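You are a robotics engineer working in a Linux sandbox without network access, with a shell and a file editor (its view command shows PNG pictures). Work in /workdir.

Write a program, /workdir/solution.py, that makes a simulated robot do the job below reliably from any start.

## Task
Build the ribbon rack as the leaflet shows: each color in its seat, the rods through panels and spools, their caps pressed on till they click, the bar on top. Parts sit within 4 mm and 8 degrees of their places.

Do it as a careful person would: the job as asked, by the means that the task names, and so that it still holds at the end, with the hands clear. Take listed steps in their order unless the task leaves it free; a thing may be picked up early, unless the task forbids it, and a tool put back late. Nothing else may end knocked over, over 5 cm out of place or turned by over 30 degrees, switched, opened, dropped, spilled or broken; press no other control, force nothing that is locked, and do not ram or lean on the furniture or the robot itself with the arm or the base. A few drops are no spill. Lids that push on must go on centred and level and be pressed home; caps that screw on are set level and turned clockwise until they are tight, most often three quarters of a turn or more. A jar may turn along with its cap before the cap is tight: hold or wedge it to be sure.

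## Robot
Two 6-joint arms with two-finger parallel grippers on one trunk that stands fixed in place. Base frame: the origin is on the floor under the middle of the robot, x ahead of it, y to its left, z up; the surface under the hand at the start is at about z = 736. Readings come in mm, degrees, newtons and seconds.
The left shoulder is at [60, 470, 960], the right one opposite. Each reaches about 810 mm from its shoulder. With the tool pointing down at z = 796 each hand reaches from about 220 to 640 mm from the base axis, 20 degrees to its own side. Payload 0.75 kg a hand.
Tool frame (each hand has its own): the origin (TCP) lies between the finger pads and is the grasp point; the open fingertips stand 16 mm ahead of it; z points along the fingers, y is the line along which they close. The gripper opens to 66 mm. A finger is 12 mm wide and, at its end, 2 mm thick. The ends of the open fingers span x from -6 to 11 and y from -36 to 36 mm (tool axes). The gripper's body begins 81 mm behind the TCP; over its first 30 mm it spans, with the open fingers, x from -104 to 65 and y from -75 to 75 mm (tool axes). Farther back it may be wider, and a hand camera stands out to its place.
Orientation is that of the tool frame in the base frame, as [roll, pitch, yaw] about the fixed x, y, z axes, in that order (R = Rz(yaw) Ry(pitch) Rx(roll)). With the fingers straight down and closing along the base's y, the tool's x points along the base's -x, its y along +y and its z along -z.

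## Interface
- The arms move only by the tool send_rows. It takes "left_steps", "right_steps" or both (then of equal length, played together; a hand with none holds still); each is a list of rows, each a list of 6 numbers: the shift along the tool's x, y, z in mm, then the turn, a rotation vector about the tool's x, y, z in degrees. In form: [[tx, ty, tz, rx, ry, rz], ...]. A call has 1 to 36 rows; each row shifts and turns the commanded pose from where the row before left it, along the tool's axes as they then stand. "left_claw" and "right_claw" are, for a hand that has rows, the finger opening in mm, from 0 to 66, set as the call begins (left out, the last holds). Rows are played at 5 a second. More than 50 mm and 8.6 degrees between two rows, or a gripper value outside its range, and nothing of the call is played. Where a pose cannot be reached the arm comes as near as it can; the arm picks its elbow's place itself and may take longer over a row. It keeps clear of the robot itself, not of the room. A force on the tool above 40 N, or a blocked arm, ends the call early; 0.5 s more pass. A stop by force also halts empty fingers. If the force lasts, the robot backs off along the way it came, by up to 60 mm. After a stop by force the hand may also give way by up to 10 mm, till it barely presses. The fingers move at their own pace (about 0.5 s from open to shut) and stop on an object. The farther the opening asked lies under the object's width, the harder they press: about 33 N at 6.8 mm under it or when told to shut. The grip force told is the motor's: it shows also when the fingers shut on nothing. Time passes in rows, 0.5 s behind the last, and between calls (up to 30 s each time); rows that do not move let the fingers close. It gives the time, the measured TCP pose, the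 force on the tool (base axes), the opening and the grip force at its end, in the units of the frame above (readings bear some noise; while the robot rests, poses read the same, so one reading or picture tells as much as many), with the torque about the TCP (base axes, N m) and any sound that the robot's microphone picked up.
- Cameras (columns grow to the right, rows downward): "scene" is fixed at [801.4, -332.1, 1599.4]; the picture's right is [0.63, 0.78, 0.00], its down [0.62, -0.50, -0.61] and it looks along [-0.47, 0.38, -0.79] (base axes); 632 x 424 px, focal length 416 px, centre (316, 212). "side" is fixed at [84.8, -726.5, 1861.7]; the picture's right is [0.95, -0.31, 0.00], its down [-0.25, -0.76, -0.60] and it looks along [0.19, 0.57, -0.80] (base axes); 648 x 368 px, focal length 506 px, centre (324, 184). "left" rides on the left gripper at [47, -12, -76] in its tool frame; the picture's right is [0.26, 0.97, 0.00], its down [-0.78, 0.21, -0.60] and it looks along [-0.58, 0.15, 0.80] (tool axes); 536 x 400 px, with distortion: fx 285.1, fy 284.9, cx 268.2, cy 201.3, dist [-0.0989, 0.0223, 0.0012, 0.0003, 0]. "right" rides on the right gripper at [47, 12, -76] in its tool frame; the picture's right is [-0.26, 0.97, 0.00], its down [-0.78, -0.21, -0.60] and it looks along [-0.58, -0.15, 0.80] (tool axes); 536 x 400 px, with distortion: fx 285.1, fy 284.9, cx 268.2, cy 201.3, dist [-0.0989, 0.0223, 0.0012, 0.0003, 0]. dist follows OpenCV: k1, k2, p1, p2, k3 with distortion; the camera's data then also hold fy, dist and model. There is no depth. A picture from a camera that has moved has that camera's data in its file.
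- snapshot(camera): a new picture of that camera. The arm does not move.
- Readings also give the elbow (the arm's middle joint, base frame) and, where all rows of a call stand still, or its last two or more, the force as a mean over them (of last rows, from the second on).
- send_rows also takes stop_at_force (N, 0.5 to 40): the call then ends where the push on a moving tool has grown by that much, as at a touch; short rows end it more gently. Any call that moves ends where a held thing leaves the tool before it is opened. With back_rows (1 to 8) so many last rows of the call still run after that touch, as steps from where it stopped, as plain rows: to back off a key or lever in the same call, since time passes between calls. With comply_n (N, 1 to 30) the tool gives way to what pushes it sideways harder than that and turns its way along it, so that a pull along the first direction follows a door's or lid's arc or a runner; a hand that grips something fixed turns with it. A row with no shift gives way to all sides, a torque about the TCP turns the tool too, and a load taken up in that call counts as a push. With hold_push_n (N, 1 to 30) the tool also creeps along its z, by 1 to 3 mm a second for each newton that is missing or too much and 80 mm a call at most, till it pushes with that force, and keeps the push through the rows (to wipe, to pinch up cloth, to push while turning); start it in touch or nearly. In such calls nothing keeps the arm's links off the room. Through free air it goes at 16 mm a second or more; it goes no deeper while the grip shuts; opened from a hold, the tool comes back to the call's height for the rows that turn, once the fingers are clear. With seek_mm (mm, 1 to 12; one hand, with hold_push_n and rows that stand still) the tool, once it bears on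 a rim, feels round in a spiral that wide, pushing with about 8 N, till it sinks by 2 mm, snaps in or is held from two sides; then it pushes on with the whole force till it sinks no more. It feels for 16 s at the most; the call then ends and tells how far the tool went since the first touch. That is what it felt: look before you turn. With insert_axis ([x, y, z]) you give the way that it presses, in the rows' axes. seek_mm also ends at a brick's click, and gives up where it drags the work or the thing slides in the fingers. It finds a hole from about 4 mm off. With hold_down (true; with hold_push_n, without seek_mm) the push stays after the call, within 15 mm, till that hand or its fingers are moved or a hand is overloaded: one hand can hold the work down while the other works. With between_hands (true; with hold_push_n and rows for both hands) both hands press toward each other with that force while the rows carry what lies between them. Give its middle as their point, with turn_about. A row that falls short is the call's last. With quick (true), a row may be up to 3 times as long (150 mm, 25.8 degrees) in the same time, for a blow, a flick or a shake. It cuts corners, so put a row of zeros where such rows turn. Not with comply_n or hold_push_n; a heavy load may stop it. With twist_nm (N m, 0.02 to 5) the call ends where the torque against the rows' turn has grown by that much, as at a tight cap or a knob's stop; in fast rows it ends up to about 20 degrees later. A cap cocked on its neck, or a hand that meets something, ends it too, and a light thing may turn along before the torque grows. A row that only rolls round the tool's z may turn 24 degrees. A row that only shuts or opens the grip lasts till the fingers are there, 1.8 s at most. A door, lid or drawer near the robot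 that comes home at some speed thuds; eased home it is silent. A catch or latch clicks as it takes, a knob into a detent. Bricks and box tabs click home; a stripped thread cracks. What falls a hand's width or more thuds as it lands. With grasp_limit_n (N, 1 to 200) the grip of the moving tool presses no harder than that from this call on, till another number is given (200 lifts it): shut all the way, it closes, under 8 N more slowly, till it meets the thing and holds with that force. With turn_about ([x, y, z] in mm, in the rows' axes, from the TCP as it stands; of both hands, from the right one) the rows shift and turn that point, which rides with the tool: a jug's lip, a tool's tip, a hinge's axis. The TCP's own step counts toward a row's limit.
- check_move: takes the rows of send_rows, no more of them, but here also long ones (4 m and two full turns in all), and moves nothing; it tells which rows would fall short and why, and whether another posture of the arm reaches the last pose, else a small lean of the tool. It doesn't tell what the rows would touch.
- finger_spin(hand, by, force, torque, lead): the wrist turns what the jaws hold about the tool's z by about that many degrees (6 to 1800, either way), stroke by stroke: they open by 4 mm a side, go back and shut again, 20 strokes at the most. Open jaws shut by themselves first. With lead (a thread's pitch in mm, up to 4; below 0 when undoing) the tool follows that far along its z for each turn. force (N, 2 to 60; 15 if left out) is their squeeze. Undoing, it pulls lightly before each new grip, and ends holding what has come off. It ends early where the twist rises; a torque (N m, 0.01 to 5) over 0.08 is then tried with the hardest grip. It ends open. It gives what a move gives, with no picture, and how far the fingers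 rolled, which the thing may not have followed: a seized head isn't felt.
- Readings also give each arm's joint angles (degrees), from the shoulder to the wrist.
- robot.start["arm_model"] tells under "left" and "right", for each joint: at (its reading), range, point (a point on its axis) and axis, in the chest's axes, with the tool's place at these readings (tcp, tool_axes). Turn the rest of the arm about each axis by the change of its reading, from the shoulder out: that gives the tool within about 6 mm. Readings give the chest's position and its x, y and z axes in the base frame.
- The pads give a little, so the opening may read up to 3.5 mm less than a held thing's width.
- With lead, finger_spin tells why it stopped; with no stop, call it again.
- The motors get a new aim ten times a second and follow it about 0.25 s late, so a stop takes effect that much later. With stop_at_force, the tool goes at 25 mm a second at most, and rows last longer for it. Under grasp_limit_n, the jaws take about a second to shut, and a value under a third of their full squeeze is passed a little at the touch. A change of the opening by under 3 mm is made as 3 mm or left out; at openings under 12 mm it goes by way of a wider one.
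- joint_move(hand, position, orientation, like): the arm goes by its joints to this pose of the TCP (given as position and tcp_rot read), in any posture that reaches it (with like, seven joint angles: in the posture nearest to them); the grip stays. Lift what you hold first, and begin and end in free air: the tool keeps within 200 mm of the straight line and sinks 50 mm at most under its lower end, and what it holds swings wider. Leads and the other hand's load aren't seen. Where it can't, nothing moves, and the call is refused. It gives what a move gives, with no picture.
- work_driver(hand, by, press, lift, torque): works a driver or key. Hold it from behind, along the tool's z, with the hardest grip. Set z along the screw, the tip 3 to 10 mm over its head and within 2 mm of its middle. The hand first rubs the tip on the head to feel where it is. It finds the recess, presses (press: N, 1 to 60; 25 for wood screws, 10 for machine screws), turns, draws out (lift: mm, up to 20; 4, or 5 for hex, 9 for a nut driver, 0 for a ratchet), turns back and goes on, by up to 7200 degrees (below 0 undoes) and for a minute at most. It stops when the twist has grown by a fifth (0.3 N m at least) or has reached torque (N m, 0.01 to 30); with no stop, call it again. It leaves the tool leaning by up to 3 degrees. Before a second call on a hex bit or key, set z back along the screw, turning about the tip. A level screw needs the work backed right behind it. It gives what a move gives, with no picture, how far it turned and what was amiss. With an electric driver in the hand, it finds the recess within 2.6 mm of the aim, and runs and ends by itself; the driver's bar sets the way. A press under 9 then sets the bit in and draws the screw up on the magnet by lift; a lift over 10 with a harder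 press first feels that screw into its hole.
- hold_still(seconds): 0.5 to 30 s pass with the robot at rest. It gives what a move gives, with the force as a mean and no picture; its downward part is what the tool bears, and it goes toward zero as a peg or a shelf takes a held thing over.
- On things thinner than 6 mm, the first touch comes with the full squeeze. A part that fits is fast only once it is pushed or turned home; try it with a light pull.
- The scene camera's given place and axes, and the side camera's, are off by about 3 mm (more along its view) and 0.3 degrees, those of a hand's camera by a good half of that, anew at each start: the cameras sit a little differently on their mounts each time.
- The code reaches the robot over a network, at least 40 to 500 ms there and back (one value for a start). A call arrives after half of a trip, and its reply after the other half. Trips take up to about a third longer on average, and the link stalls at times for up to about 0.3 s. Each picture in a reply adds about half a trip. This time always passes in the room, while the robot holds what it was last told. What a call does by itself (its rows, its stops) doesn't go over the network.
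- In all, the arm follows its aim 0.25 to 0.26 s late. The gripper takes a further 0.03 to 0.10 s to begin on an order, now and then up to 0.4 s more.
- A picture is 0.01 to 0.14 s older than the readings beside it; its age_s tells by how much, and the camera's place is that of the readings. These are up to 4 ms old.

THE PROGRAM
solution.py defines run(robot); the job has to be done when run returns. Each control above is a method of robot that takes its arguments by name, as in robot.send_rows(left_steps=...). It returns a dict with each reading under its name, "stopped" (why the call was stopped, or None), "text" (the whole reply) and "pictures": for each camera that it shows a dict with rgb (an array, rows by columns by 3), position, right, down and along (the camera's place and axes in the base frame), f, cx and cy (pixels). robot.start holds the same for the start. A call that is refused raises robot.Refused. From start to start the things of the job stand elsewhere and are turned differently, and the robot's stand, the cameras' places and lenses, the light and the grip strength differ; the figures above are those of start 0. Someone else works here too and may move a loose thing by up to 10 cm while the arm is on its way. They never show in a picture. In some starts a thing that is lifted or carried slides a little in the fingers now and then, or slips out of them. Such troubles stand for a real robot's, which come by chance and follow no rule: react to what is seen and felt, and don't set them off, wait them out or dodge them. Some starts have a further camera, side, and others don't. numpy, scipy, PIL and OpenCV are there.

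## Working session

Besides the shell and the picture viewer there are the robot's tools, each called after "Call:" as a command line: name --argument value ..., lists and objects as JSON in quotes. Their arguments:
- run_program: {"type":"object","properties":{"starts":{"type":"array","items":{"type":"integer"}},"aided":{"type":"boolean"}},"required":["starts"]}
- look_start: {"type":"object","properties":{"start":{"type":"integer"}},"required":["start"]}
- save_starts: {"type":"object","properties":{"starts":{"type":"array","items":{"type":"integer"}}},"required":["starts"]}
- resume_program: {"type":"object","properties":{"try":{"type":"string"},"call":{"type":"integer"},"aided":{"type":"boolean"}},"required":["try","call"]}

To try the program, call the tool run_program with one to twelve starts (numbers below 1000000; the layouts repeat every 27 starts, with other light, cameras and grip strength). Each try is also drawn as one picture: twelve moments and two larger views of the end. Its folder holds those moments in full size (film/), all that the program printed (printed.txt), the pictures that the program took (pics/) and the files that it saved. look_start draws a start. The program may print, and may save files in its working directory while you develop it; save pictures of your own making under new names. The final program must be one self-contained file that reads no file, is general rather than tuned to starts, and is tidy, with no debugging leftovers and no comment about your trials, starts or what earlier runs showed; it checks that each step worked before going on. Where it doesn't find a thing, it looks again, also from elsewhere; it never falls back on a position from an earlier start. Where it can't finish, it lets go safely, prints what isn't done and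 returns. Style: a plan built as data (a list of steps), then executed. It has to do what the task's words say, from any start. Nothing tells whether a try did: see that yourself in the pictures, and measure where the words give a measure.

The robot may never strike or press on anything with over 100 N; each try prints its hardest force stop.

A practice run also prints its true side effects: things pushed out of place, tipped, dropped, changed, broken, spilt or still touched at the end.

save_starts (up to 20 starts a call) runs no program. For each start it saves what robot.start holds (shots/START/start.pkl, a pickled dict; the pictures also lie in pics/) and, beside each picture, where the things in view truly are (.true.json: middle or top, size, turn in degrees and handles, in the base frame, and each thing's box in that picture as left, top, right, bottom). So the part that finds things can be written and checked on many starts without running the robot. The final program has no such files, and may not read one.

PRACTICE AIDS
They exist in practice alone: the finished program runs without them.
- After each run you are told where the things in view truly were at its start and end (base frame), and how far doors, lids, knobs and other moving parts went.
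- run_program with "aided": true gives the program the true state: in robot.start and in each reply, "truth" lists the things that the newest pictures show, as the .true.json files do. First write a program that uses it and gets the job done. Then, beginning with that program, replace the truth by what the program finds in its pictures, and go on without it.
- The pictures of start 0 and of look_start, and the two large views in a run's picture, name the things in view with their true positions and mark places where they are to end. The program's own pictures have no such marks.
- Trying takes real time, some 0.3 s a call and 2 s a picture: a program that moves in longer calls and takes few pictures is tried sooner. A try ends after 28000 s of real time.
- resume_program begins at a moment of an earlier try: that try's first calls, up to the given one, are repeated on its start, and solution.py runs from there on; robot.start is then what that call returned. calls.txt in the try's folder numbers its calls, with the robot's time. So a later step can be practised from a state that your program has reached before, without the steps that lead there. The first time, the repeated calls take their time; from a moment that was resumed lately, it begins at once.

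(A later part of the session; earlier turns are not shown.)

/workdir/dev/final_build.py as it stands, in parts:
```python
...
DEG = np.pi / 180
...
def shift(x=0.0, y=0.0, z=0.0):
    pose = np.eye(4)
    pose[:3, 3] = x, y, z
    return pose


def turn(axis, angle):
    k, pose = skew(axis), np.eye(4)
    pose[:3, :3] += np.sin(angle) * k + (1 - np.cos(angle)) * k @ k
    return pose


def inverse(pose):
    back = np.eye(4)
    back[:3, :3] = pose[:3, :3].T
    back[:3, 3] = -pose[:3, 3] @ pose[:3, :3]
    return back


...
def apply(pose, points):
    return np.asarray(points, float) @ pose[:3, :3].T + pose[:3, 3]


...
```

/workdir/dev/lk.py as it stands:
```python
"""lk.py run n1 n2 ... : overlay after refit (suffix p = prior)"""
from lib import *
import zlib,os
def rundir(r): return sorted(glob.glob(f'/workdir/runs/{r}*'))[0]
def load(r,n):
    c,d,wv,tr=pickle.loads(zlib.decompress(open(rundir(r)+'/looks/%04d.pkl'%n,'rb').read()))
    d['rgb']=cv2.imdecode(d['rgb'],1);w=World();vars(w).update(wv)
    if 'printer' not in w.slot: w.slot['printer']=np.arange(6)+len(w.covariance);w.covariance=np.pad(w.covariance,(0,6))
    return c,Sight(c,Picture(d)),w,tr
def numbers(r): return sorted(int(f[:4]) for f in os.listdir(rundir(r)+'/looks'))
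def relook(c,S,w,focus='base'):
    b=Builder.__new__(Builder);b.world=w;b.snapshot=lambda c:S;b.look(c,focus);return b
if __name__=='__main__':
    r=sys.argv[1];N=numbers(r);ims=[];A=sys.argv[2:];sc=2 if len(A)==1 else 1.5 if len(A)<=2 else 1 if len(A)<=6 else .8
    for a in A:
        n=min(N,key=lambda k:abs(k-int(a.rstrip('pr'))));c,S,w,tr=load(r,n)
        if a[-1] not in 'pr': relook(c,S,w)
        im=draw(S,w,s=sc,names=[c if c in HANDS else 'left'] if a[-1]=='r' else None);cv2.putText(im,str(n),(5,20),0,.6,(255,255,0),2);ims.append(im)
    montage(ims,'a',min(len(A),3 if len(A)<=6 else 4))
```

Call:
run_program --starts '[64,65,66,67,68,69,70,71,72,73,74,75]' --aided true

```text
start 64: the program ran to its end; ended at 904 s after 474 calls; force stops 0; side effects: none; picture: runs/047_start64/film.png
truly, at the start (base frame, mm): oak rack base middle [448.0, 37.0, 753.0], turned -85.0 degrees; red ribbon spool middle [324.0, 85.0, 766.0], turned -172.0 degrees; orange ribbon spool middle [378.0, -220.0, 766.0], turned -166.0 degrees; yellow ribbon spool middle [311.0, 188.0, 766.0], turned -172.0 degrees; green ribbon spool middle [353.0, -119.0, 766.0], turned -166.0 degrees; blue ribbon spool middle [403.0, -321.0, 766.0], turned -166.0 degrees; purple ribbon spool middle [331.0, 33.0, 766.0], turned -172.0 degrees; pink ribbon spool middle [390.0, -271.0, 766.0], turned -166.0 degrees; teal ribbon spool middle [304.0, 240.0, 766.0], turned -172.0 degrees; brown ribbon spool middle [365.0, -170.0, 766.0], turned -166.0 degrees; black ribbon spool middle [318.0, 136.0, 766.0], turned -172.0 degrees; white end panel middle [524.0, -220.0, 789.0], turned -80.0 degrees; white end panel middle [533.0, -269.0, 789.0], turned -80.0 degrees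; wooden rod middle [473.0, 269.0, 757.0], turned -156.0 degrees; wooden rod middle [521.0, 289.0, 757.0], turned -156.0 degrees; oak tie bar middle [637.0, 30.0, 746.0], turned 93.0 degrees
truly, at the end (base frame, mm): oak rack base middle [449.0, 29.0, 753.0], turned -84.0 degrees; red ribbon spool middle [408.0, 78.0, 778.0], turned -174.0 degrees; orange ribbon spool middle [410.0, 52.0, 778.0], turned 6.0 degrees; yellow ribbon spool middle [413.0, 25.0, 778.0], turned -174.0 degrees; green ribbon spool middle [417.0, 0.0, 778.0], turned -174.0 degrees; blue ribbon spool middle [420.0, -26.0, 778.0], turned 6.0 degrees; purple ribbon spool middle [480.0, 85.0, 778.0], turned 6.0 degrees; pink ribbon spool middle [482.0, 59.0, 778.0], turned 6.0 degrees; teal ribbon spool middle [486.0, 33.0, 778.0], turned 6.0 degrees; brown ribbon spool middle [489.0, 7.0, 778.0], turned 6.0 degrees; black ribbon spool middle [491.0, -19.0, 778.0], turned 6.0 degrees; white end panel middle [441.0, 103.0, 789.0], turned -84.0 degrees; white end panel middle [457.0, -46.0, 789.0], turned -84.0 degrees; wooden rod middle [414.0, 28.0, 777.0], turned -174.0 degrees; wooden rod middle [485.0, 36.0, 777.0], turned -174.0 degrees; oak tie bar middle [449.0, 29.0, 826.0], turned 96.0 degrees

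start 65: the program ran to its end; ended at 991 s after 514 calls; force stops 0; side effects: none; picture: runs/047_start65/film.png
truly, at the start (base frame, mm): oak rack base middle [506.0, 61.0, 753.0], turned -83.0 degrees; red ribbon spool middle [340.0, 262.0, 766.0], turned -160.0 degrees; orange ribbon spool middle [366.0, -141.0, 766.0], turned -177.0 degrees; yellow ribbon spool middle [305.0, 360.0, 766.0], turned -160.0 degrees; green ribbon spool middle [360.0, -37.0, 766.0], turned -177.0 degrees; blue ribbon spool middle [371.0, -245.0, 766.0], turned -177.0 degrees; purple ribbon spool middle [358.0, 213.0, 766.0], turned -160.0 degrees; pink ribbon spool middle [368.0, -193.0, 766.0], turned -177.0 degrees; teal ribbon spool middle [287.0, 409.0, 766.0], turned -160.0 degrees; brown ribbon spool middle [363.0, -89.0, 766.0], turned -177.0 degrees; black ribbon spool middle [323.0, 311.0, 766.0], turned -160.0 degrees; white end panel middle [497.0, -121.0, 789.0], turned -65.0 degrees; white end panel middle [518.0, -167.0, 789.0], turned -65.0 degrees; wooden rod middle [509.0, 300.0, 757.0], turned -153.0 degrees; wooden rod middle [555.0, 323.0, 757.0], turned -153.0 degrees; oak tie bar middle [651.0, 129.0, 746.0], turned -70.0 degrees
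truly, at the end (base frame, mm): oak rack base middle [506.0, 60.0, 753.0], turned -83.0 degrees; red ribbon spool middle [465.0, 108.0, 778.0], turned 7.0 degrees; orange ribbon spool middle [467.0, 82.0, 778.0], turned 7.0 degrees; yellow ribbon spool middle [471.0, 57.0, 778.0], turned 7.0 degrees; green ribbon spool middle [473.0, 30.0, 778.0], turned 7.0 degrees; blue ribbon spool middle [476.0, 5.0, 778.0], turned 7.0 degrees; purple ribbon spool middle [537.0, 116.0, 778.0], turned 7.0 degrees; pink ribbon spool middle [539.0, 90.0, 778.0], turned 7.0 degrees; teal ribbon spool middle [542.0, 64.0, 778.0], turned 7.0 degrees; brown ribbon spool middle [545.0, 38.0, 778.0], turned 6.0 degrees; black ribbon spool middle [548.0, 12.0, 778.0], turned 7.0 degrees; white end panel middle [498.0, 135.0, 789.0], turned -84.0 degrees; white end panel middle [514.0, -15.0, 789.0], turned -84.0 degrees; wooden rod middle [471.0, 59.0, 777.0], turned -174.0 degrees; wooden rod middle [542.0, 68.0, 777.0], turned -174.0 degrees; oak tie bar middle [506.0, 60.0, 826.0], turned -84.0 degrees

start 66: the program ran to its end; ended at 903 s after 481 calls; force stops 0; side effects: none; picture: runs/047_start66/film.png
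truly, at the start (base frame, mm): oak rack base middle [473.0, -7.0, 755.0], turned 92.0 degrees; red ribbon spool middle [295.0, 174.0, 768.0], turned -163.0 degrees; orange ribbon spool middle [364.0, -268.0, 768.0], turned -165.0 degrees; yellow ribbon spool middle [265.0, 274.0, 768.0], turned -163.0 degrees; green ribbon spool middle [336.0, -168.0, 768.0], turned -165.0 degrees; blue ribbon spool middle [391.0, -369.0, 768.0], turned -165.0 degrees; purple ribbon spool middle [310.0, 125.0, 768.0], turned -163.0 degrees; pink ribbon spool middle [377.0, -318.0, 768.0], turned -165.0 degrees; teal ribbon spool middle [250.0, 324.0, 768.0], turned -163.0 degrees; brown ribbon spool middle [350.0, -218.0, 768.0], turned -165.0 degrees; black ribbon spool middle [280.0, 224.0, 768.0], turned -163.0 degrees; white end panel middle [527.0, -165.0, 791.0], turned -86.0 degrees; white end panel middle [530.0, -214.0, 791.0], turned -86.0 degrees; wooden rod middle [462.0, 281.0, 759.0], turned -136.0 degrees; wooden rod middle [499.0, 317.0, 759.0], turned -136.0 degrees; oak tie bar middle [614.0, -50.0, 748.0], turned 94.0 degrees
truly, at the end (base frame, mm): oak rack base middle [473.0, -7.0, 755.0], turned 92.0 degrees; red ribbon spool middle [436.0, 44.0, 780.0], turned 2.0 degrees; orange ribbon spool middle [436.0, 18.0, 780.0], turned 2.0 degrees; yellow ribbon spool middle [438.0, -9.0, 780.0], turned -178.0 degrees; green ribbon spool middle [439.0, -35.0, 780.0], turned 2.0 degrees; blue ribbon spool middle [440.0, -61.0, 780.0], turned 2.0 degrees; purple ribbon spool middle [507.0, 47.0, 780.0], turned 2.0 degrees; pink ribbon spool middle [508.0, 21.0, 780.0], turned 2.0 degrees; teal ribbon spool middle [510.0, -6.0, 780.0], turned -178.0 degrees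; brown ribbon spool middle [510.0, -32.0, 780.0], turned 2.0 degrees; black ribbon spool middle [511.0, -58.0, 780.0], turned 2.0 degrees; white end panel middle [471.0, 68.0, 791.0], turned -88.0 degrees; white end panel middle [477.0, -83.0, 791.0], turned -88.0 degrees; wooden rod middle [438.0, -5.0, 779.0], turned -178.0 degrees; wooden rod middle [510.0, -2.0, 779.0], turned 2.0 degrees; oak tie bar middle [474.0, -7.0, 828.0], turned 92.0 degrees

start 67: the program ran to its end; ended at 871 s after 471 calls; force stops 0; side effects: none; picture: runs/047_start67/film.png
truly, at the start (base frame, mm): oak rack base middle [467.0, 44.0, 763.0], turned 109.0 degrees; red ribbon spool middle [295.0, 216.0, 776.0], turned -178.0 degrees; orange ribbon spool middle [311.0, -230.0, 776.0], turned -169.0 degrees; yellow ribbon spool middle [291.0, 320.0, 776.0], turned -178.0 degrees; green ribbon spool middle [291.0, -128.0, 776.0], turned -169.0 degrees; blue ribbon spool middle [331.0, -332.0, 776.0], turned -169.0 degrees; purple ribbon spool middle [297.0, 164.0, 776.0], turned -178.0 degrees; pink ribbon spool middle [321.0, -281.0, 776.0], turned -169.0 degrees; teal ribbon spool middle [289.0, 372.0, 776.0], turned -178.0 degrees; brown ribbon spool middle [301.0, -179.0, 776.0], turned -169.0 degrees; black ribbon spool middle [293.0, 268.0, 776.0], turned -178.0 degrees; white end panel middle [470.0, -183.0, 800.0], turned -97.0 degrees; white end panel middle [464.0, -233.0, 800.0], turned -97.0 degrees; wooden rod middle [483.0, 328.0, 767.0], turned 161.0 degrees; wooden rod middle [532.0, 310.0, 767.0], turned 161.0 degrees; oak tie bar middle [602.0, 96.0, 756.0], turned -84.0 degrees
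truly, at the end (base frame, mm): oak rack base middle [467.0, 43.0, 763.0], turned 109.0 degrees; red ribbon spool middle [417.0, 81.0, 789.0], turned 19.0 degrees; orange ribbon spool middle [424.0, 56.0, 789.0], turned 19.0 degrees; yellow ribbon spool middle [433.0, 31.0, 789.0], turned 18.0 degrees; green ribbon spool middle [442.0, 7.0, 789.0], turned 19.0 degrees; blue ribbon spool middle [451.0, -18.0, 789.0], turned 19.0 degrees; purple ribbon spool middle [485.0, 104.0, 789.0], turned 19.0 degrees; pink ribbon spool middle [492.0, 79.0, 789.0], turned 19.0 degrees; teal ribbon spool middle [501.0, 55.0, 789.0], turned 19.0 degrees; brown ribbon spool middle [509.0, 30.0, 789.0], turned 19.0 degrees; black ribbon spool middle [519.0, 5.0, 789.0], turned 19.0 degrees; white end panel middle [443.0, 114.0, 800.0], turned -71.0 degrees; white end panel middle [491.0, -28.0, 800.0], turned -71.0 degrees; wooden rod middle [500.0, 58.0, 788.0], turned -161.0 degrees; wooden rod middle [433.0, 36.0, 788.0], turned -161.0 degrees; oak tie bar middle [466.0, 43.0, 836.0], turned -71.0 degrees

start 68: the program ran to its end; ended at 1105 s after 514 calls; force stops 0; side effects: none; picture: runs/047_start68/film.png
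truly, at the start (base frame, mm): oak rack base middle [452.0, 120.0, 760.0], turned -86.0 degrees; red ribbon spool middle [320.0, 297.0, 773.0], turned -175.0 degrees; orange ribbon spool middle [306.0, -17.0, 773.0], turned -163.0 degrees; yellow ribbon spool middle [312.0, 400.0, 773.0], turned -175.0 degrees; green ribbon spool middle [276.0, 83.0, 773.0], turned -163.0 degrees; blue ribbon spool middle [335.0, -117.0, 773.0], turned -163.0 degrees; purple ribbon spool middle [325.0, 245.0, 773.0], turned -175.0 degrees; pink ribbon spool middle [320.0, -67.0, 773.0], turned -163.0 degrees; teal ribbon spool middle [308.0, 452.0, 773.0], turned -175.0 degrees; brown ribbon spool middle [291.0, 33.0, 773.0], turned -163.0 degrees; black ribbon spool middle [316.0, 348.0, 773.0], turned -175.0 degrees; white end panel middle [515.0, -84.0, 796.0], turned -57.0 degrees; white end panel middle [542.0, -126.0, 796.0], turned -57.0 degrees; wooden rod middle [441.0, 350.0, 764.0], turned -151.0 degrees; wooden rod middle [486.0, 375.0, 764.0], turned -151.0 degrees; oak tie bar middle [576.0, 144.0, 753.0], turned -77.0 degrees
truly, at the end (base frame, mm): oak rack base middle [452.0, 120.0, 760.0], turned -86.0 degrees; red ribbon spool middle [412.0, 169.0, 785.0], turned -176.0 degrees; orange ribbon spool middle [414.0, 143.0, 785.0], turned 4.0 degrees; yellow ribbon spool middle [415.0, 118.0, 785.0], turned 4.0 degrees; green ribbon spool middle [417.0, 91.0, 785.0], turned -176.0 degrees; blue ribbon spool middle [419.0, 64.0, 785.0], turned 4.0 degrees; purple ribbon spool middle [484.0, 174.0, 785.0], turned -176.0 degrees; pink ribbon spool middle [486.0, 148.0, 785.0], turned -175.0 degrees; teal ribbon spool middle [487.0, 122.0, 785.0], turned 4.0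 degrees; brown ribbon spool middle [490.0, 96.0, 785.0], turned 4.0 degrees; black ribbon spool middle [490.0, 70.0, 785.0], turned 4.0 degrees; white end panel middle [446.0, 195.0, 796.0], turned -86.0 degrees; white end panel middle [457.0, 44.0, 796.0], turned -86.0 degrees; wooden rod middle [415.0, 121.0, 784.0], turned -176.0 degrees; wooden rod middle [488.0, 126.0, 784.0], turned -176.0 degrees; oak tie bar middle [451.0, 120.0, 833.0], turned -86.0 degrees

start 69: the program ran to its end; ended at 904 s after 482 calls; force stops 0; side effects: none; picture: runs/047_start69/film.png
truly, at the start (base frame, mm): oak rack base middle [470.0, 35.0, 749.0], turned -90.0 degrees; red ribbon spool middle [272.0, 144.0, 762.0], turned -169.0 degrees; orange ribbon spool middle [339.0, -134.0, 762.0], turned -173.0 degrees; yellow ribbon spool middle [253.0, 247.0, 762.0], turned -169.0 degrees; green ribbon spool middle [327.0, -31.0, 762.0], turned -173.0 degrees; blue ribbon spool middle [351.0, -237.0, 762.0], turned -173.0 degrees; purple ribbon spool middle [282.0, 93.0, 762.0], turned -169.0 degrees; pink ribbon spool middle [345.0, -186.0, 762.0], turned -173.0 degrees; teal ribbon spool middle [243.0, 298.0, 762.0], turned -169.0 degrees; brown ribbon spool middle [333.0, -82.0, 762.0], turned -173.0 degrees; black ribbon spool middle [262.0, 196.0, 762.0], turned -169.0 degrees; white end panel middle [535.0, -152.0, 786.0], turned -84.0 degrees; white end panel middle [540.0, -202.0, 786.0], turned -84.0 degrees; wooden rod middle [437.0, 283.0, 753.0], turned -163.0 degrees; wooden rod middle [487.0, 298.0, 753.0], turned -163.0 degrees; oak tie bar middle [364.0, 308.0, 742.0], turned 102.0 degrees
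truly, at the end (base frame, mm): oak rack base middle [471.0, 35.0, 749.0], turned -90.0 degrees; red ribbon spool middle [435.0, 88.0, 775.0], turned 0.0 degrees; orange ribbon spool middle [434.0, 62.0, 775.0], turned 0.0 degrees; yellow ribbon spool middle [434.0, 35.0, 775.0], turned 0.0 degrees; green ribbon spool middle [435.0, 9.0, 775.0], turned 0.0 degrees; blue ribbon spool middle [435.0, -17.0, 775.0], turned 0.0 degrees; purple ribbon spool middle [507.0, 88.0, 775.0], turned 180.0 degrees; pink ribbon spool middle [507.0, 61.0, 775.0], turned 0.0 degrees; teal ribbon spool middle [507.0, 36.0, 775.0], turned 180.0 degrees; brown ribbon spool middle [507.0, 8.0, 775.0], turned 0.0 degrees; black ribbon spool middle [506.0, -18.0, 775.0], turned 0.0 degrees; white end panel middle [470.0, 110.0, 786.0], turned -90.0 degrees; white end panel middle [470.0, -40.0, 786.0], turned -90.0 degrees; wooden rod middle [435.0, 39.0, 774.0], turned -180.0 degrees; wooden rod middle [507.0, 39.0, 774.0], turned -180.0 degrees; oak tie bar middle [470.0, 36.0, 822.0], turned 90.0 degrees

start 70: the program ran to its end; ended at 1012 s after 592 calls; force stops 0; side effects: none; picture: runs/047_start70/film.png
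truly, at the start (base frame, mm): oak rack base middle [465.0, 114.0, 751.0], turned 13.0 degrees; red ribbon spool middle [267.0, 233.0, 764.0], turned -169.0 degrees; orange ribbon spool middle [357.0, -115.0, 764.0], turned -157.0 degrees; yellow ribbon spool middle [247.0, 335.0, 764.0], turned -169.0 degrees; green ribbon spool middle [316.0, -19.0, 764.0], turned -157.0 degrees; blue ribbon spool middle [397.0, -210.0, 764.0], turned -157.0 degrees; purple ribbon spool middle [277.0, 182.0, 764.0], turned -169.0 degrees; pink ribbon spool middle [377.0, -162.0, 764.0], turned -157.0 degrees; teal ribbon spool middle [237.0, 386.0, 764.0], turned -169.0 degrees; brown ribbon spool middle [336.0, -67.0, 764.0], turned -157.0 degrees; black ribbon spool middle [257.0, 284.0, 764.0], turned -169.0 degrees; white end panel middle [510.0, -129.0, 787.0], turned -58.0 degrees; white end panel middle [537.0, -171.0, 787.0], turned -58.0 degrees; wooden rod middle [471.0, 374.0, 755.0], turned -167.0 degrees; wooden rod middle [522.0, 386.0, 755.0], turned -167.0 degrees; oak tie bar middle [592.0, 156.0, 744.0], turned -78.0 degrees
truly, at the end (base frame, mm): oak rack base middle [417.0, 105.0, 751.0], turned -110.0 degrees; red ribbon spool middle [401.0, 167.0, 777.0], turned -20.0 degrees; orange ribbon spool middle [391.0, 142.0, 776.0], turned 160.0 degrees; yellow ribbon spool middle [382.0, 118.0, 776.0], turned -20.0 degrees; green ribbon spool middle [374.0, 93.0, 776.0], turned -20.0 degrees; blue ribbon spool middle [364.0, 69.0, 776.0], turned 160.0 degrees; purple ribbon spool middle [469.0, 142.0, 777.0], turned 160.0 degrees; pink ribbon spool middle [460.0, 118.0, 777.0], turned -20.0 degrees; teal ribbon spool middle [451.0, 93.0, 776.0], turned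 -20.0 degrees; brown ribbon spool middle [441.0, 68.0, 776.0], turned 160.0 degrees; black ribbon spool middle [433.0, 43.0, 776.0], turned -20.0 degrees; white end panel middle [443.0, 176.0, 787.0], turned 70.0 degrees; white end panel middle [391.0, 35.0, 787.0], turned -109.0 degrees; wooden rod middle [384.0, 121.0, 776.0], turned 159.0 degrees; wooden rod middle [453.0, 96.0, 776.0], turned 160.0 degrees; oak tie bar middle [416.0, 105.0, 824.0], turned -110.0 degrees
Trouble with the blue spool: the blue spool has slid in the fingers
Trouble with the second panel: something holds the right hand up

start 71: the program ran to its end; ended at 1017 s after 527 calls; force stops 0; side effects: none; picture: runs/047_start71/film.png
truly, at the start (base frame, mm): oak rack base middle [454.0, 90.0, 763.0], turned -81.0 degrees; red ribbon spool middle [306.0, 261.0, 776.0], turned -175.0 degrees; orange ribbon spool middle [325.0, -123.0, 776.0], turned -173.0 degrees; yellow ribbon spool middle [298.0, 365.0, 776.0], turned -175.0 degrees; green ribbon spool middle [313.0, -20.0, 776.0], turned -173.0 degrees; blue ribbon spool middle [337.0, -226.0, 776.0], turned -173.0 degrees; purple ribbon spool middle [310.0, 209.0, 776.0], turned -175.0 degrees; pink ribbon spool middle [331.0, -175.0, 776.0], turned -173.0 degrees; teal ribbon spool middle [294.0, 417.0, 776.0], turned -175.0 degrees; brown ribbon spool middle [319.0, -71.0, 776.0], turned -173.0 degrees; black ribbon spool middle [302.0, 313.0, 776.0], turned -175.0 degrees; white end panel middle [533.0, -70.0, 800.0], turned -80.0 degrees; white end panel middle [542.0, -119.0, 800.0], turned -80.0 degrees; wooden rod middle [486.0, 341.0, 767.0], turned -158.0 degrees; wooden rod middle [534.0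, 361.0, 767.0], turned -158.0 degrees; oak tie bar middle [575.0, 135.0, 756.0], turned 88.0 degrees
truly, at the end (base frame, mm): oak rack base middle [454.0, 90.0, 763.0], turned -81.0 degrees; red ribbon spool middle [409.0, 136.0, 788.0], turned -171.0 degrees; orange ribbon spool middle [413.0, 110.0, 788.0], turned -171.0 degrees; yellow ribbon spool middle [418.0, 83.0, 789.0], turned 9.0 degrees; green ribbon spool middle [423.0, 59.0, 788.0], turned 9.0 degrees; blue ribbon spool middle [426.0, 33.0, 789.0], turned 9.0 degrees; purple ribbon spool middle [482.0, 147.0, 789.0], turned 9.0 degrees; pink ribbon spool middle [485.0, 121.0, 789.0], turned 9.0 degrees; teal ribbon spool middle [490.0, 95.0, 789.0], turned 9.0 degrees; brown ribbon spool middle [494.0, 69.0, 789.0], turned 9.0 degrees; black ribbon spool middle [498.0, 44.0, 789.0], turned 9.0 degrees; white end panel middle [443.0, 164.0, 800.0], turned -81.0 degrees; white end panel middle [466.0, 15.0, 800.0], turned -81.0 degrees; wooden rod middle [418.0, 87.0, 788.0], turned -171.0 degrees; wooden rod middle [489.0, 98.0, 788.0], turned -171.0 degrees; oak tie bar middle [454.0, 89.0, 836.0], turned 99.0 degrees

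start 72: the program ran to its end; ended at 956 s after 468 calls; force stops 0; side effects: none; picture: runs/047_start72/film.png
truly, at the start (base frame, mm): oak rack base middle [458.0, 93.0, 762.0], turned -81.0 degrees; red ribbon spool middle [293.0, 147.0, 775.0], turned 179.0 degrees; orange ribbon spool middle [331.0, -66.0, 775.0], turned -176.0 degrees; yellow ribbon spool middle [294.0, 251.0, 775.0], turned 179.0 degrees; green ribbon spool middle [324.0, 38.0, 775.0], turned -176.0 degrees; blue ribbon spool middle [339.0, -169.0, 775.0], turned -176.0 degrees; purple ribbon spool middle [292.0, 95.0, 775.0], turned 179.0 degrees; pink ribbon spool middle [335.0, -117.0, 775.0], turned -176.0 degrees; teal ribbon spool middle [295.0, 303.0, 775.0], turned 179.0 degrees; brown ribbon spool middle [328.0, -14.0, 775.0], turned -176.0 degrees; black ribbon spool middle [294.0, 199.0, 775.0], turned 179.0 degrees; white end panel middle [465.0, -116.0, 798.0], turned -96.0 degrees; white end panel middle [460.0, -166.0, 798.0], turned -96.0 degrees; wooden rod middle [480.0, 355.0, 766.0], turned -173.0 degrees; wooden rod middle [531.0, 362.0, 766.0], turned -173.0 degrees; oak tie bar middle [580.0, -33.0, 755.0], turned -89.0 degrees
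truly, at the end (base frame, mm): oak rack base middle [458.0, 93.0, 762.0], turned -81.0 degrees; red ribbon spool middle [414.0, 139.0, 787.0], turned -171.0 degrees; orange ribbon spool middle [418.0, 114.0, 787.0], turned -171.0 degrees; yellow ribbon spool middle [423.0, 87.0, 787.0], turned 9.0 degrees; green ribbon spool middle [426.0, 62.0, 787.0], turned 9.0 degrees; blue ribbon spool middle [431.0, 37.0, 787.0], turned 9.0 degrees; purple ribbon spool middle [486.0, 151.0, 787.0], turned 9.0 degrees; pink ribbon spool middle [491.0, 124.0, 787.0], turned -171.0 degrees; teal ribbon spool middle [494.0, 99.0, 787.0], turned 8.0 degrees; brown ribbon spool middle [499.0, 73.0, 787.0], turned 9.0 degrees; black ribbon spool middle [503.0, 47.0, 787.0], turned 9.0 degrees; white end panel middle [447.0, 168.0, 798.0], turned -81.0 degrees; white end panel middle [470.0, 18.0, 798.0], turned -81.0 degrees; wooden rod middle [423.0, 91.0, 786.0], turned -172.0 degrees; wooden rod middle [494.0, 102.0, 786.0], turned -171.0 degrees; oak tie bar middle [459.0, 93.0, 835.0], turned -81.0 degrees

start 73: the program ran to its end; ended at 1537 s after 844 calls; force stops 0; side effects: none; picture: runs/047_start73/film.png
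truly, at the start (base frame, mm): oak rack base middle [520.0, 26.0, 760.0], turned -83.0 degrees; red ribbon spool middle [322.0, 68.0, 773.0], turned 171.0 degrees; orange ribbon spool middle [367.0, -206.0, 773.0], turned -168.0 degrees; yellow ribbon spool middle [338.0, 171.0, 773.0], turned 171.0 degrees; green ribbon spool middle [345.0, -104.0, 773.0], turned -168.0 degrees; blue ribbon spool middle [389.0, -307.0, 773.0], turned -168.0 degrees; purple ribbon spool middle [314.0, 17.0, 773.0], turned 171.0 degrees; pink ribbon spool middle [378.0, -256.0, 773.0], turned -168.0 degrees; teal ribbon spool middle [346.0, 222.0, 773.0], turned 171.0 degrees; brown ribbon spool middle [356.0, -155.0, 773.0], turned -168.0 degrees; black ribbon spool middle [330.0, 120.0, 773.0], turned 171.0 degrees; white end panel middle [574.0, -175.0, 796.0], turned -88.0 degrees; white end panel middle [576.0, -225.0, 796.0], turned -88.0 degrees; wooden rod middle [478.0, 267.0, 764.0], turned -170.0 degrees; wooden rod middle [529.0, 277.0, 764.0], turned -170.0 degrees; oak tie bar middle [438.0, -200.0, 753.0], turned 95.0 degrees
truly, at the end (base frame, mm): 
Trouble with the yellow spool: something holds the left hand up
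Trouble with the yellow spool: the yellow spool has slid in the fingers
Trouble with the bar: the bar has slid in the fingers
Trouble with the bar: the bar has slid in the fingers
Trouble with the bar: the bar has slid in the fingers
Trouble with the bar: the bar is not where it was
Trouble with the bar: the bar does not go in
Trouble with the bar: the bar does not go in
Trouble with the bar: the bar does not go in
Trouble with the bar: the bar does not go in
step 17 <run_path>.Trouble: the bar is not in its place after 8 attempts

start 74: the program ran to its end; ended at 1128 s after 550 calls; force stops 0; side effects: none; picture: runs/047_start74/film.png
truly, at the start (base frame, mm): oak rack base middle [424.0, 30.0, 759.0], turned -88.0 degrees; red ribbon spool middle [280.0, 168.0, 772.0], turned -176.0 degrees; orange ribbon spool middle [312.0, -249.0, 772.0], turned -173.0 degrees; yellow ribbon spool middle [274.0, 272.0, 772.0], turned -176.0 degrees; green ribbon spool middle [299.0, -146.0, 772.0], turned -173.0 degrees; blue ribbon spool middle [325.0, -353.0, 772.0], turned -173.0 degrees; purple ribbon spool middle [283.0, 116.0, 772.0], turned -176.0 degrees; pink ribbon spool middle [318.0, -301.0, 772.0], turned -173.0 degrees; teal ribbon spool middle [271.0, 324.0, 772.0], turned -176.0 degrees; brown ribbon spool middle [305.0, -198.0, 772.0], turned -173.0 degrees; black ribbon spool middle [277.0, 220.0, 772.0], turned -176.0 degrees; white end panel middle [483.0, -126.0, 795.0], turned -83.0 degrees; white end panel middle [489.0, -175.0, 795.0], turned -83.0 degrees; wooden rod middle [496.0, 266.0, 763.0], turned -179.0 degrees; wooden rod middle [548.0, 268.0, 763.0], turned -179.0 degrees; oak tie bar middle [606.0, -25.0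, 752.0], turned -84.0 degrees
truly, at the end (base frame, mm): oak rack base middle [424.0, 30.0, 759.0], turned -88.0 degrees; red ribbon spool middle [387.0, 82.0, 785.0], turned -178.0 degrees; orange ribbon spool middle [388.0, 56.0, 784.0], turned 2.0 degrees; yellow ribbon spool middle [388.0, 30.0, 784.0], turned -178.0 degrees; green ribbon spool middle [389.0, 3.0, 784.0], turned -178.0 degrees; blue ribbon spool middle [391.0, -23.0, 784.0], turned 2.0 degrees; purple ribbon spool middle [460.0, 84.0, 784.0], turned 2.0 degrees; pink ribbon spool middle [459.0, 57.0, 784.0], turned 2.0 degrees; teal ribbon spool middle [460.0, 32.0, 784.0], turned -178.0 degrees; brown ribbon spool middle [461.0, 6.0, 784.0], turned 2.0 degrees; black ribbon spool middle [463.0, -21.0, 784.0], turned 2.0 degrees; white end panel middle [422.0, 106.0, 795.0], turned -88.0 degrees; white end panel middle [426.0, -45.0, 795.0], turned -88.0 degrees; wooden rod middle [389.0, 34.0, 783.0], turned -178.0 degrees; wooden rod middle [460.0, 36.0, 783.0], turned -179.0 degrees; oak tie bar middle [424.0, 31.0, 832.0], turned -88.0 degrees
Trouble with the bar: the bar does not go in

start 75: the program ran to its end; ended at 1223 s after 545 calls; force stops 0; side effects: none; picture: runs/047_start75/film.png
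truly, at the start (base frame, mm): oak rack base middle [509.0, 64.0, 759.0], turned -81.0 degrees; red ribbon spool middle [293.0, 72.0, 772.0], turned -171.0 degrees; orange ribbon spool middle [413.0, -178.0, 772.0], turned -173.0 degrees; yellow ribbon spool middle [277.0, 175.0, 772.0], turned -171.0 degrees; green ribbon spool middle [400.0, -74.0, 772.0], turned -173.0 degrees; blue ribbon spool middle [426.0, -281.0, 772.0], turned -173.0 degrees; purple ribbon spool middle [301.0, 21.0, 772.0], turned -171.0 degrees; pink ribbon spool middle [420.0, -229.0, 772.0], turned -173.0 degrees; teal ribbon spool middle [269.0, 226.0, 772.0], turned -171.0 degrees; brown ribbon spool middle [406.0, -126.0, 772.0], turned -173.0 degrees; black ribbon spool middle [285.0, 123.0, 772.0], turned -171.0 degrees; white end panel middle [538.0, -107.0, 795.0], turned -60.0 degrees; white end panel middle [564.0, -151.0, 795.0], turned -60.0 degrees; wooden rod middle [501.0, 366.0, 763.0], turned -175.0 degrees; wooden rod middle [553.0, 371.0, 763.0], turned -175.0 degrees; oak tie bar middle [386.0, 274.0, 752.0], turned -117.0 degrees
truly, at the end (base frame, mm): oak rack base middle [509.0, 64.0, 759.0], turned -81.0 degrees; red ribbon spool middle [466.0, 110.0, 784.0], turned 9.0 degrees; orange ribbon spool middle [470.0, 85.0, 785.0], turned 9.0 degrees; yellow ribbon spool middle [473.0, 59.0, 785.0], turned 8.0 degrees; green ribbon spool middle [477.0, 32.0, 784.0], turned -171.0 degrees; blue ribbon spool middle [481.0, 6.0, 784.0], turned 9.0 degrees; purple ribbon spool middle [537.0, 121.0, 784.0], turned 9.0 degrees; pink ribbon spool middle [540.0, 95.0, 785.0], turned -171.0 degrees; teal ribbon spool middle [544.0, 70.0, 785.0], turned 9.0 degrees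; brown ribbon spool middle [548.0, 44.0, 785.0], turned 9.0 degrees; black ribbon spool middle [552.0, 18.0, 784.0], turned 9.0 degrees; white end panel middle [497.0, 138.0, 795.0], turned -81.0 degrees; white end panel middle [520.0, -11.0, 795.0], turned -81.0 degrees; wooden rod middle [473.0, 62.0, 784.0], turned -172.0 degrees; wooden rod middle [543.0, 73.0, 784.0], turned -171.0 degrees; oak tie bar middle [509.0, 64.0, 832.0], turned -81.0 degrees
```

```bash
cd /workdir/runs/047_start73 && awk '/STEP 17/{f=1} f' log.txt | grep -E "STEP|TROUBLE|search|rummage|hold |meeting|choice|seated|CAUGHT|END|in hand|watch|grasp" | sed -e 's/  */ /g' | cut -c1-130 | head -40; echo; cd ../047_start74;  awk '/STEP 17/{f=1} f' log.txt | grep -E "STEP|TROUBLE|search|rummage|hold |meeting|choice|seated|stage|END|in hand|watch" | sed -e 's/  */ /g' | cut -c1-130 | head -30
```

```text
[492] STEP 17 set_in ['bar'] real 1681 t 939.10
[492] choice 4.10 right base [ 0. 0. 79.6] lean 40.00
[499] grasp bar 11.00 32.80
[501] in hand [ 0.08 -0.25 -0.93 -0.24 -0.14 -0.09]
[502] watch [ 75 35 160] 0.23
[509] TROUBLE the bar has slid in the fingers
[512] choice 22.76 right table [404. -16. 0.] lean 64.59
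[517] TROUBLE the bar has slid in the fingers
[520] choice 9.06 right table [404. -16. 0.] lean 63.89
[528] TROUBLE the bar has slid in the fingers
[531] choice 9.01 right table [404. -68. 0.] lean 63.86
[542] TROUBLE the bar is not where it was
[554] search bar 1 [0.67 0.59 0.59 0.56 0.5 0.49] scene camera
[554] rummage bar 0.71 30 [374.61 -38.41 744.61] [0. 0. 1.]
[554] choice 1.56 left base [ 0. 0. 79.6] lean 24.00
[561] grasp bar 11.00 32.90
[563] in hand [ 0.25 0.25 -0.56 0.19 -0.15 0.37]
[564] watch [ 75 35 190] 0.50
[579] CAUGHT bar 7.05 [3.71 0.42 7.05] [0.75 0.21 0. ]
[583] CAUGHT bar 6.97 [1.69 0.61 6.97] [1.35 0.47 0. ]
[590] CAUGHT bar 6.99 [3.45 0.94 6.99] [1.83 0.85 0. ]
[597] CAUGHT bar 7.16 [4.35 1.31 7.16] [2.21 1.34 0. ]
[604] CAUGHT bar 7.09 [2.84 1.34 7.09] [2.52 1.74 0. ]
[611] CAUGHT bar 7.21 [4.58 1.34 7.21] [2.77 2.06 0. ]
[618] CAUGHT bar 7.10 [3.34 1.3 7.1 ] [2.96 2.3 0. ]
[625] CAUGHT bar 7.12 [2.73 1.2 7.12] [3.12 2.44 0. ]
[627] TROUBLE the bar does not go in
[630] choice 0.45 left base [ 0. 0. 79.6] lean 30.88
[631] watch [ 60 35 160] 0.32
[644] CAUGHT bar 6.46 [ 2.12 -0.14 6.46] [ 0.75 -0.07 0. ]
[648] CAUGHT bar 6.42 [0.21 0.67 6.42] [0.71 0.28 0. ]
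[655] CAUGHT bar 6.37 [2.67 0.83 6.37] [1.32 0.64 0. ]
[662] CAUGHT bar 6.60 [1.72 0.53 6.6 ] [1.8 0.77 0. ]
[669] CAUGHT bar 6.58 [2.45 0.32 6.58] [2.19 0.78 0. ]
[676] CAUGHT bar 6.67 [3.17 0.53 6.67] [2.5 0.89 0. ]
[683] CAUGHT bar 6.75 [2.82 0.33 6.75] [2.75 0.87 0. ]
[690] CAUGHT bar 6.81 [3.09 1.01 6.81] [2.95 1.21 0. ]
[692] TROUBLE the bar does not go in
[695] choice 0.54 left base [ 0. 0. 79.6] lean 36.08
[696] watch [ 60 35 160] 0.32

[447] STEP 17 set_in ['bar'] real 1638 t 947.10
[447] choice 2.59 right base [ 0. 0. 79.6] lean 16.00
[458] in hand [-0.61 0.43 -0.81 -0.13 -1. 0.46]
[459] watch [ 75 35 190] 0.55
[470] stage 8 [-0.3 0.03 9.6 ] [0.09 0.4 0.05]
[473] stage -0.50 [-0.64 -0.22 4.39] [0.25 0.31 0.01]
[477] stage -0.50 [-3.66 -1.01 10.57] [0.32 0.25 0.16]
[481] stage 8 [ 1.43 -1.28 7.09] [-0.39 -0.3 0.37]
[487] stage -0.50 [-2.84 -0.19 4.59] [ 0.31 0.23 -0.01]
[494] stage -0.50 [-1.54 0.04 4.29] [0.02 0.38 0.78]
[501] stage -0.50 [-2.56 -0.29 4.43] [0.24 0.16 0.11]
[508] stage -0.50 [-3.93 -0.45 4.68] [0.19 0.17 0.02]
[515] stage -0.50 [-3.77 -0.17 4.73] [0.63 0.17 0.14]
[522] stage -0.50 [-5.75 -0.62 5.22] [0.55 0.09 0.16]
[524] TROUBLE the bar does not go in
[527] choice 0.23 right base [ 0. 0. 79.6] lean 22.08
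[528] watch [ 60 35 160] 0.36
[541] stage 8 [-0.21 -1.15 6.38] [-0.49 0.05 0.07]
[544] stage -0.50 [-0.45 -0.06 1.24] [-0.38 0.31 0.07]
[548] seated bar [-0.21 0.27 0.44] 1.01 (0.88 0.93) (0.40 0.94)
[550] END real 2100
```

View /workdir/runs/047_start73/film.png

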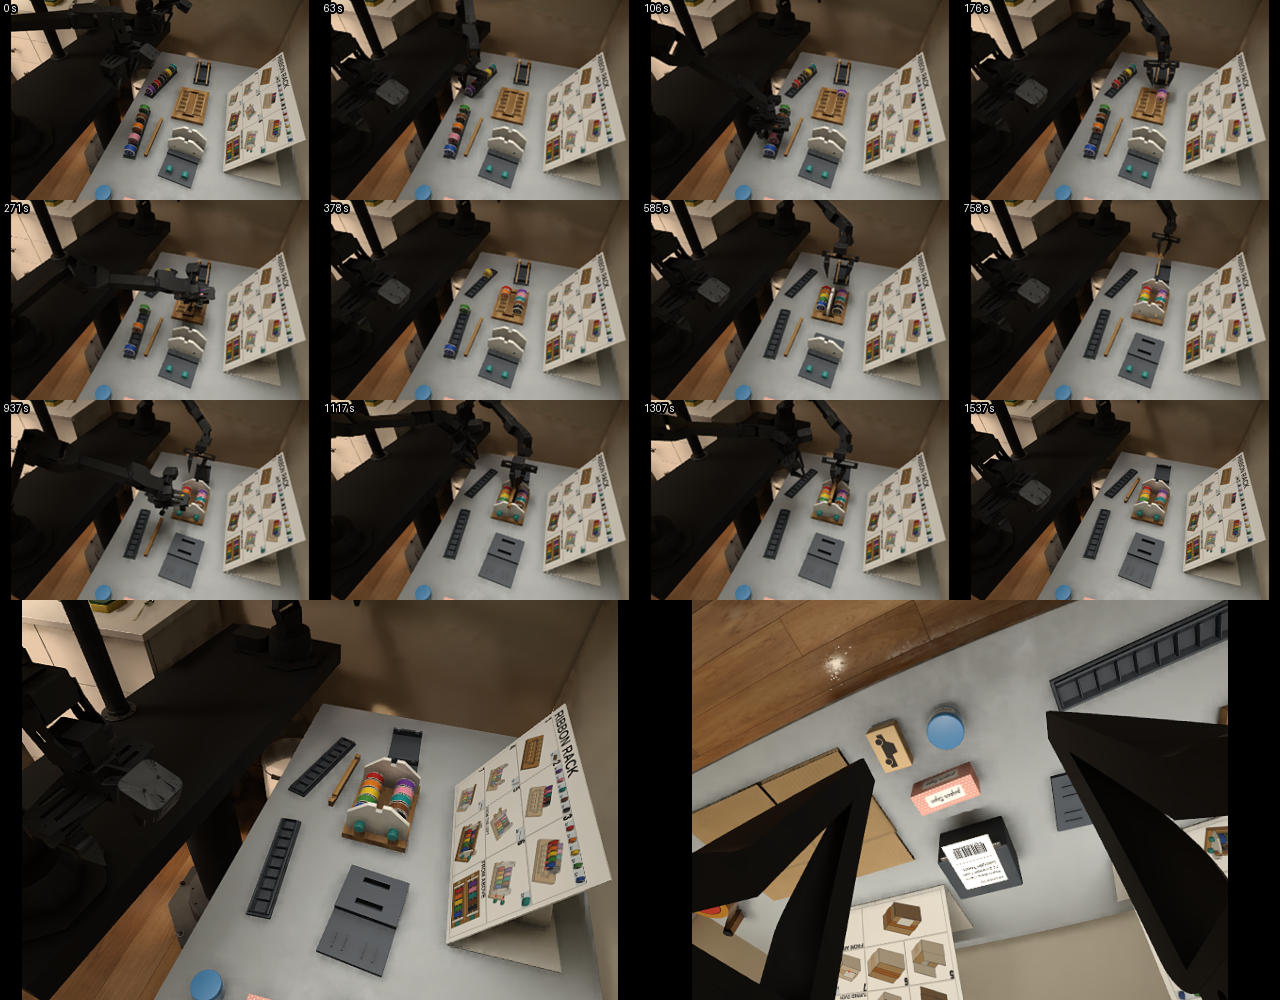

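```bash
cd /workdir/dev;  export OMP_NUM_THREADS=1 OPENBLAS_NUM_THREADS=1 && python lk.py 047_start73 643r 644r; python - <<'E'
from lk import *
for r,ns in (('047_start73',(503,565,578,582,643,647,654)),('047_start74',(460,472,486,493,543))):
  for n in ns:
    n=min(numbers(r),key=lambda k:abs(k-n));c,S,w,tr=load(r,n)
    b=[t for t in tr if 'base' in t['name']]
    if not b: continue
    B=shift(*b[0]['centre'])@turn(Z,b[0]['yaw']*DEG)@shift(z=-16)
    print(n,c,[(t['name'][-5:],apply(inverse(B),t['centre']).round(1).tolist(),t.get('tilt')) for t in tr if 'panel' in t['name'] or 'bar' in t['name']])
E
```

```text
504 left [('panel', [-74.4, -0.2, 52.0], 0), ('panel', [76.4, 0.0, 52.0], 0), ('e bar', [0.8, -2.1, 151.0], 1)]
566 right [('panel', [-74.4, -0.2, 52.0], 0), ('panel', [76.4, 0.0, 52.0], 0), ('e bar', [-0.2, -2.0, 153.0], 180)]
578 right [('panel', [-73.3, 0.7, 52.0], 2), ('panel', [77.3, -1.1, 52.0], 2), ('e bar', [4.0, -0.4, 95.0], 180)]
582 right [('panel', [-74.4, -0.2, 52.0], 1), ('panel', [76.4, 0.0, 52.0], 1), ('e bar', [2.0, -0.2, 95.0], 180)]
643 right [('panel', [-73.4, -0.3, 52.0], 2), ('panel', [76.3, -1.0, 52.0], 1), ('e bar', [2.0, -0.2, 95.0], 180)]
647 right [('panel', [-74.3, 0.8, 52.0], 1), ('panel', [76.4, 0.0, 52.0], 0), ('e bar', [0.0, 0.0, 95.0], 180)]
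654 right [('panel', [-75.4, -0.1, 52.0], 0), ('panel', [77.4, -0.1, 52.0], 1), ('e bar', [2.1, 0.8, 95.0], 180)]
461 left [('panel', [-75.0, 1.6, 52.0], 0), ('panel', [75.1, 0.4, 52.0], 0), ('e bar', [-2.0, 1.1, 149.0], 4)]
472 left [('panel', [-76.0, 1.7, 52.0], 1), ('panel', [75.1, 0.4, 52.0], 1), ('e bar', [-2.0, 1.1, 90.0], 2)]
486 left [('panel', [-78.0, 1.7, 52.0], 2), ('panel', [73.1, 0.5, 52.0], 2), ('e bar', [-4.0, 1.1, 90.0], 2)]
493 left [('panel', [-77.0, 1.7, 52.0], 1), ('panel', [74.1, 0.4, 52.0], 1), ('e bar', [-3.0, 1.1, 89.0], 2)]
543 left [('panel', [-76.0, 0.7, 52.0], 0), ('panel', [75.0, -0.6, 52.0], 0), ('e bar', [-1.0, 0.0, 90.0], 2)]
```

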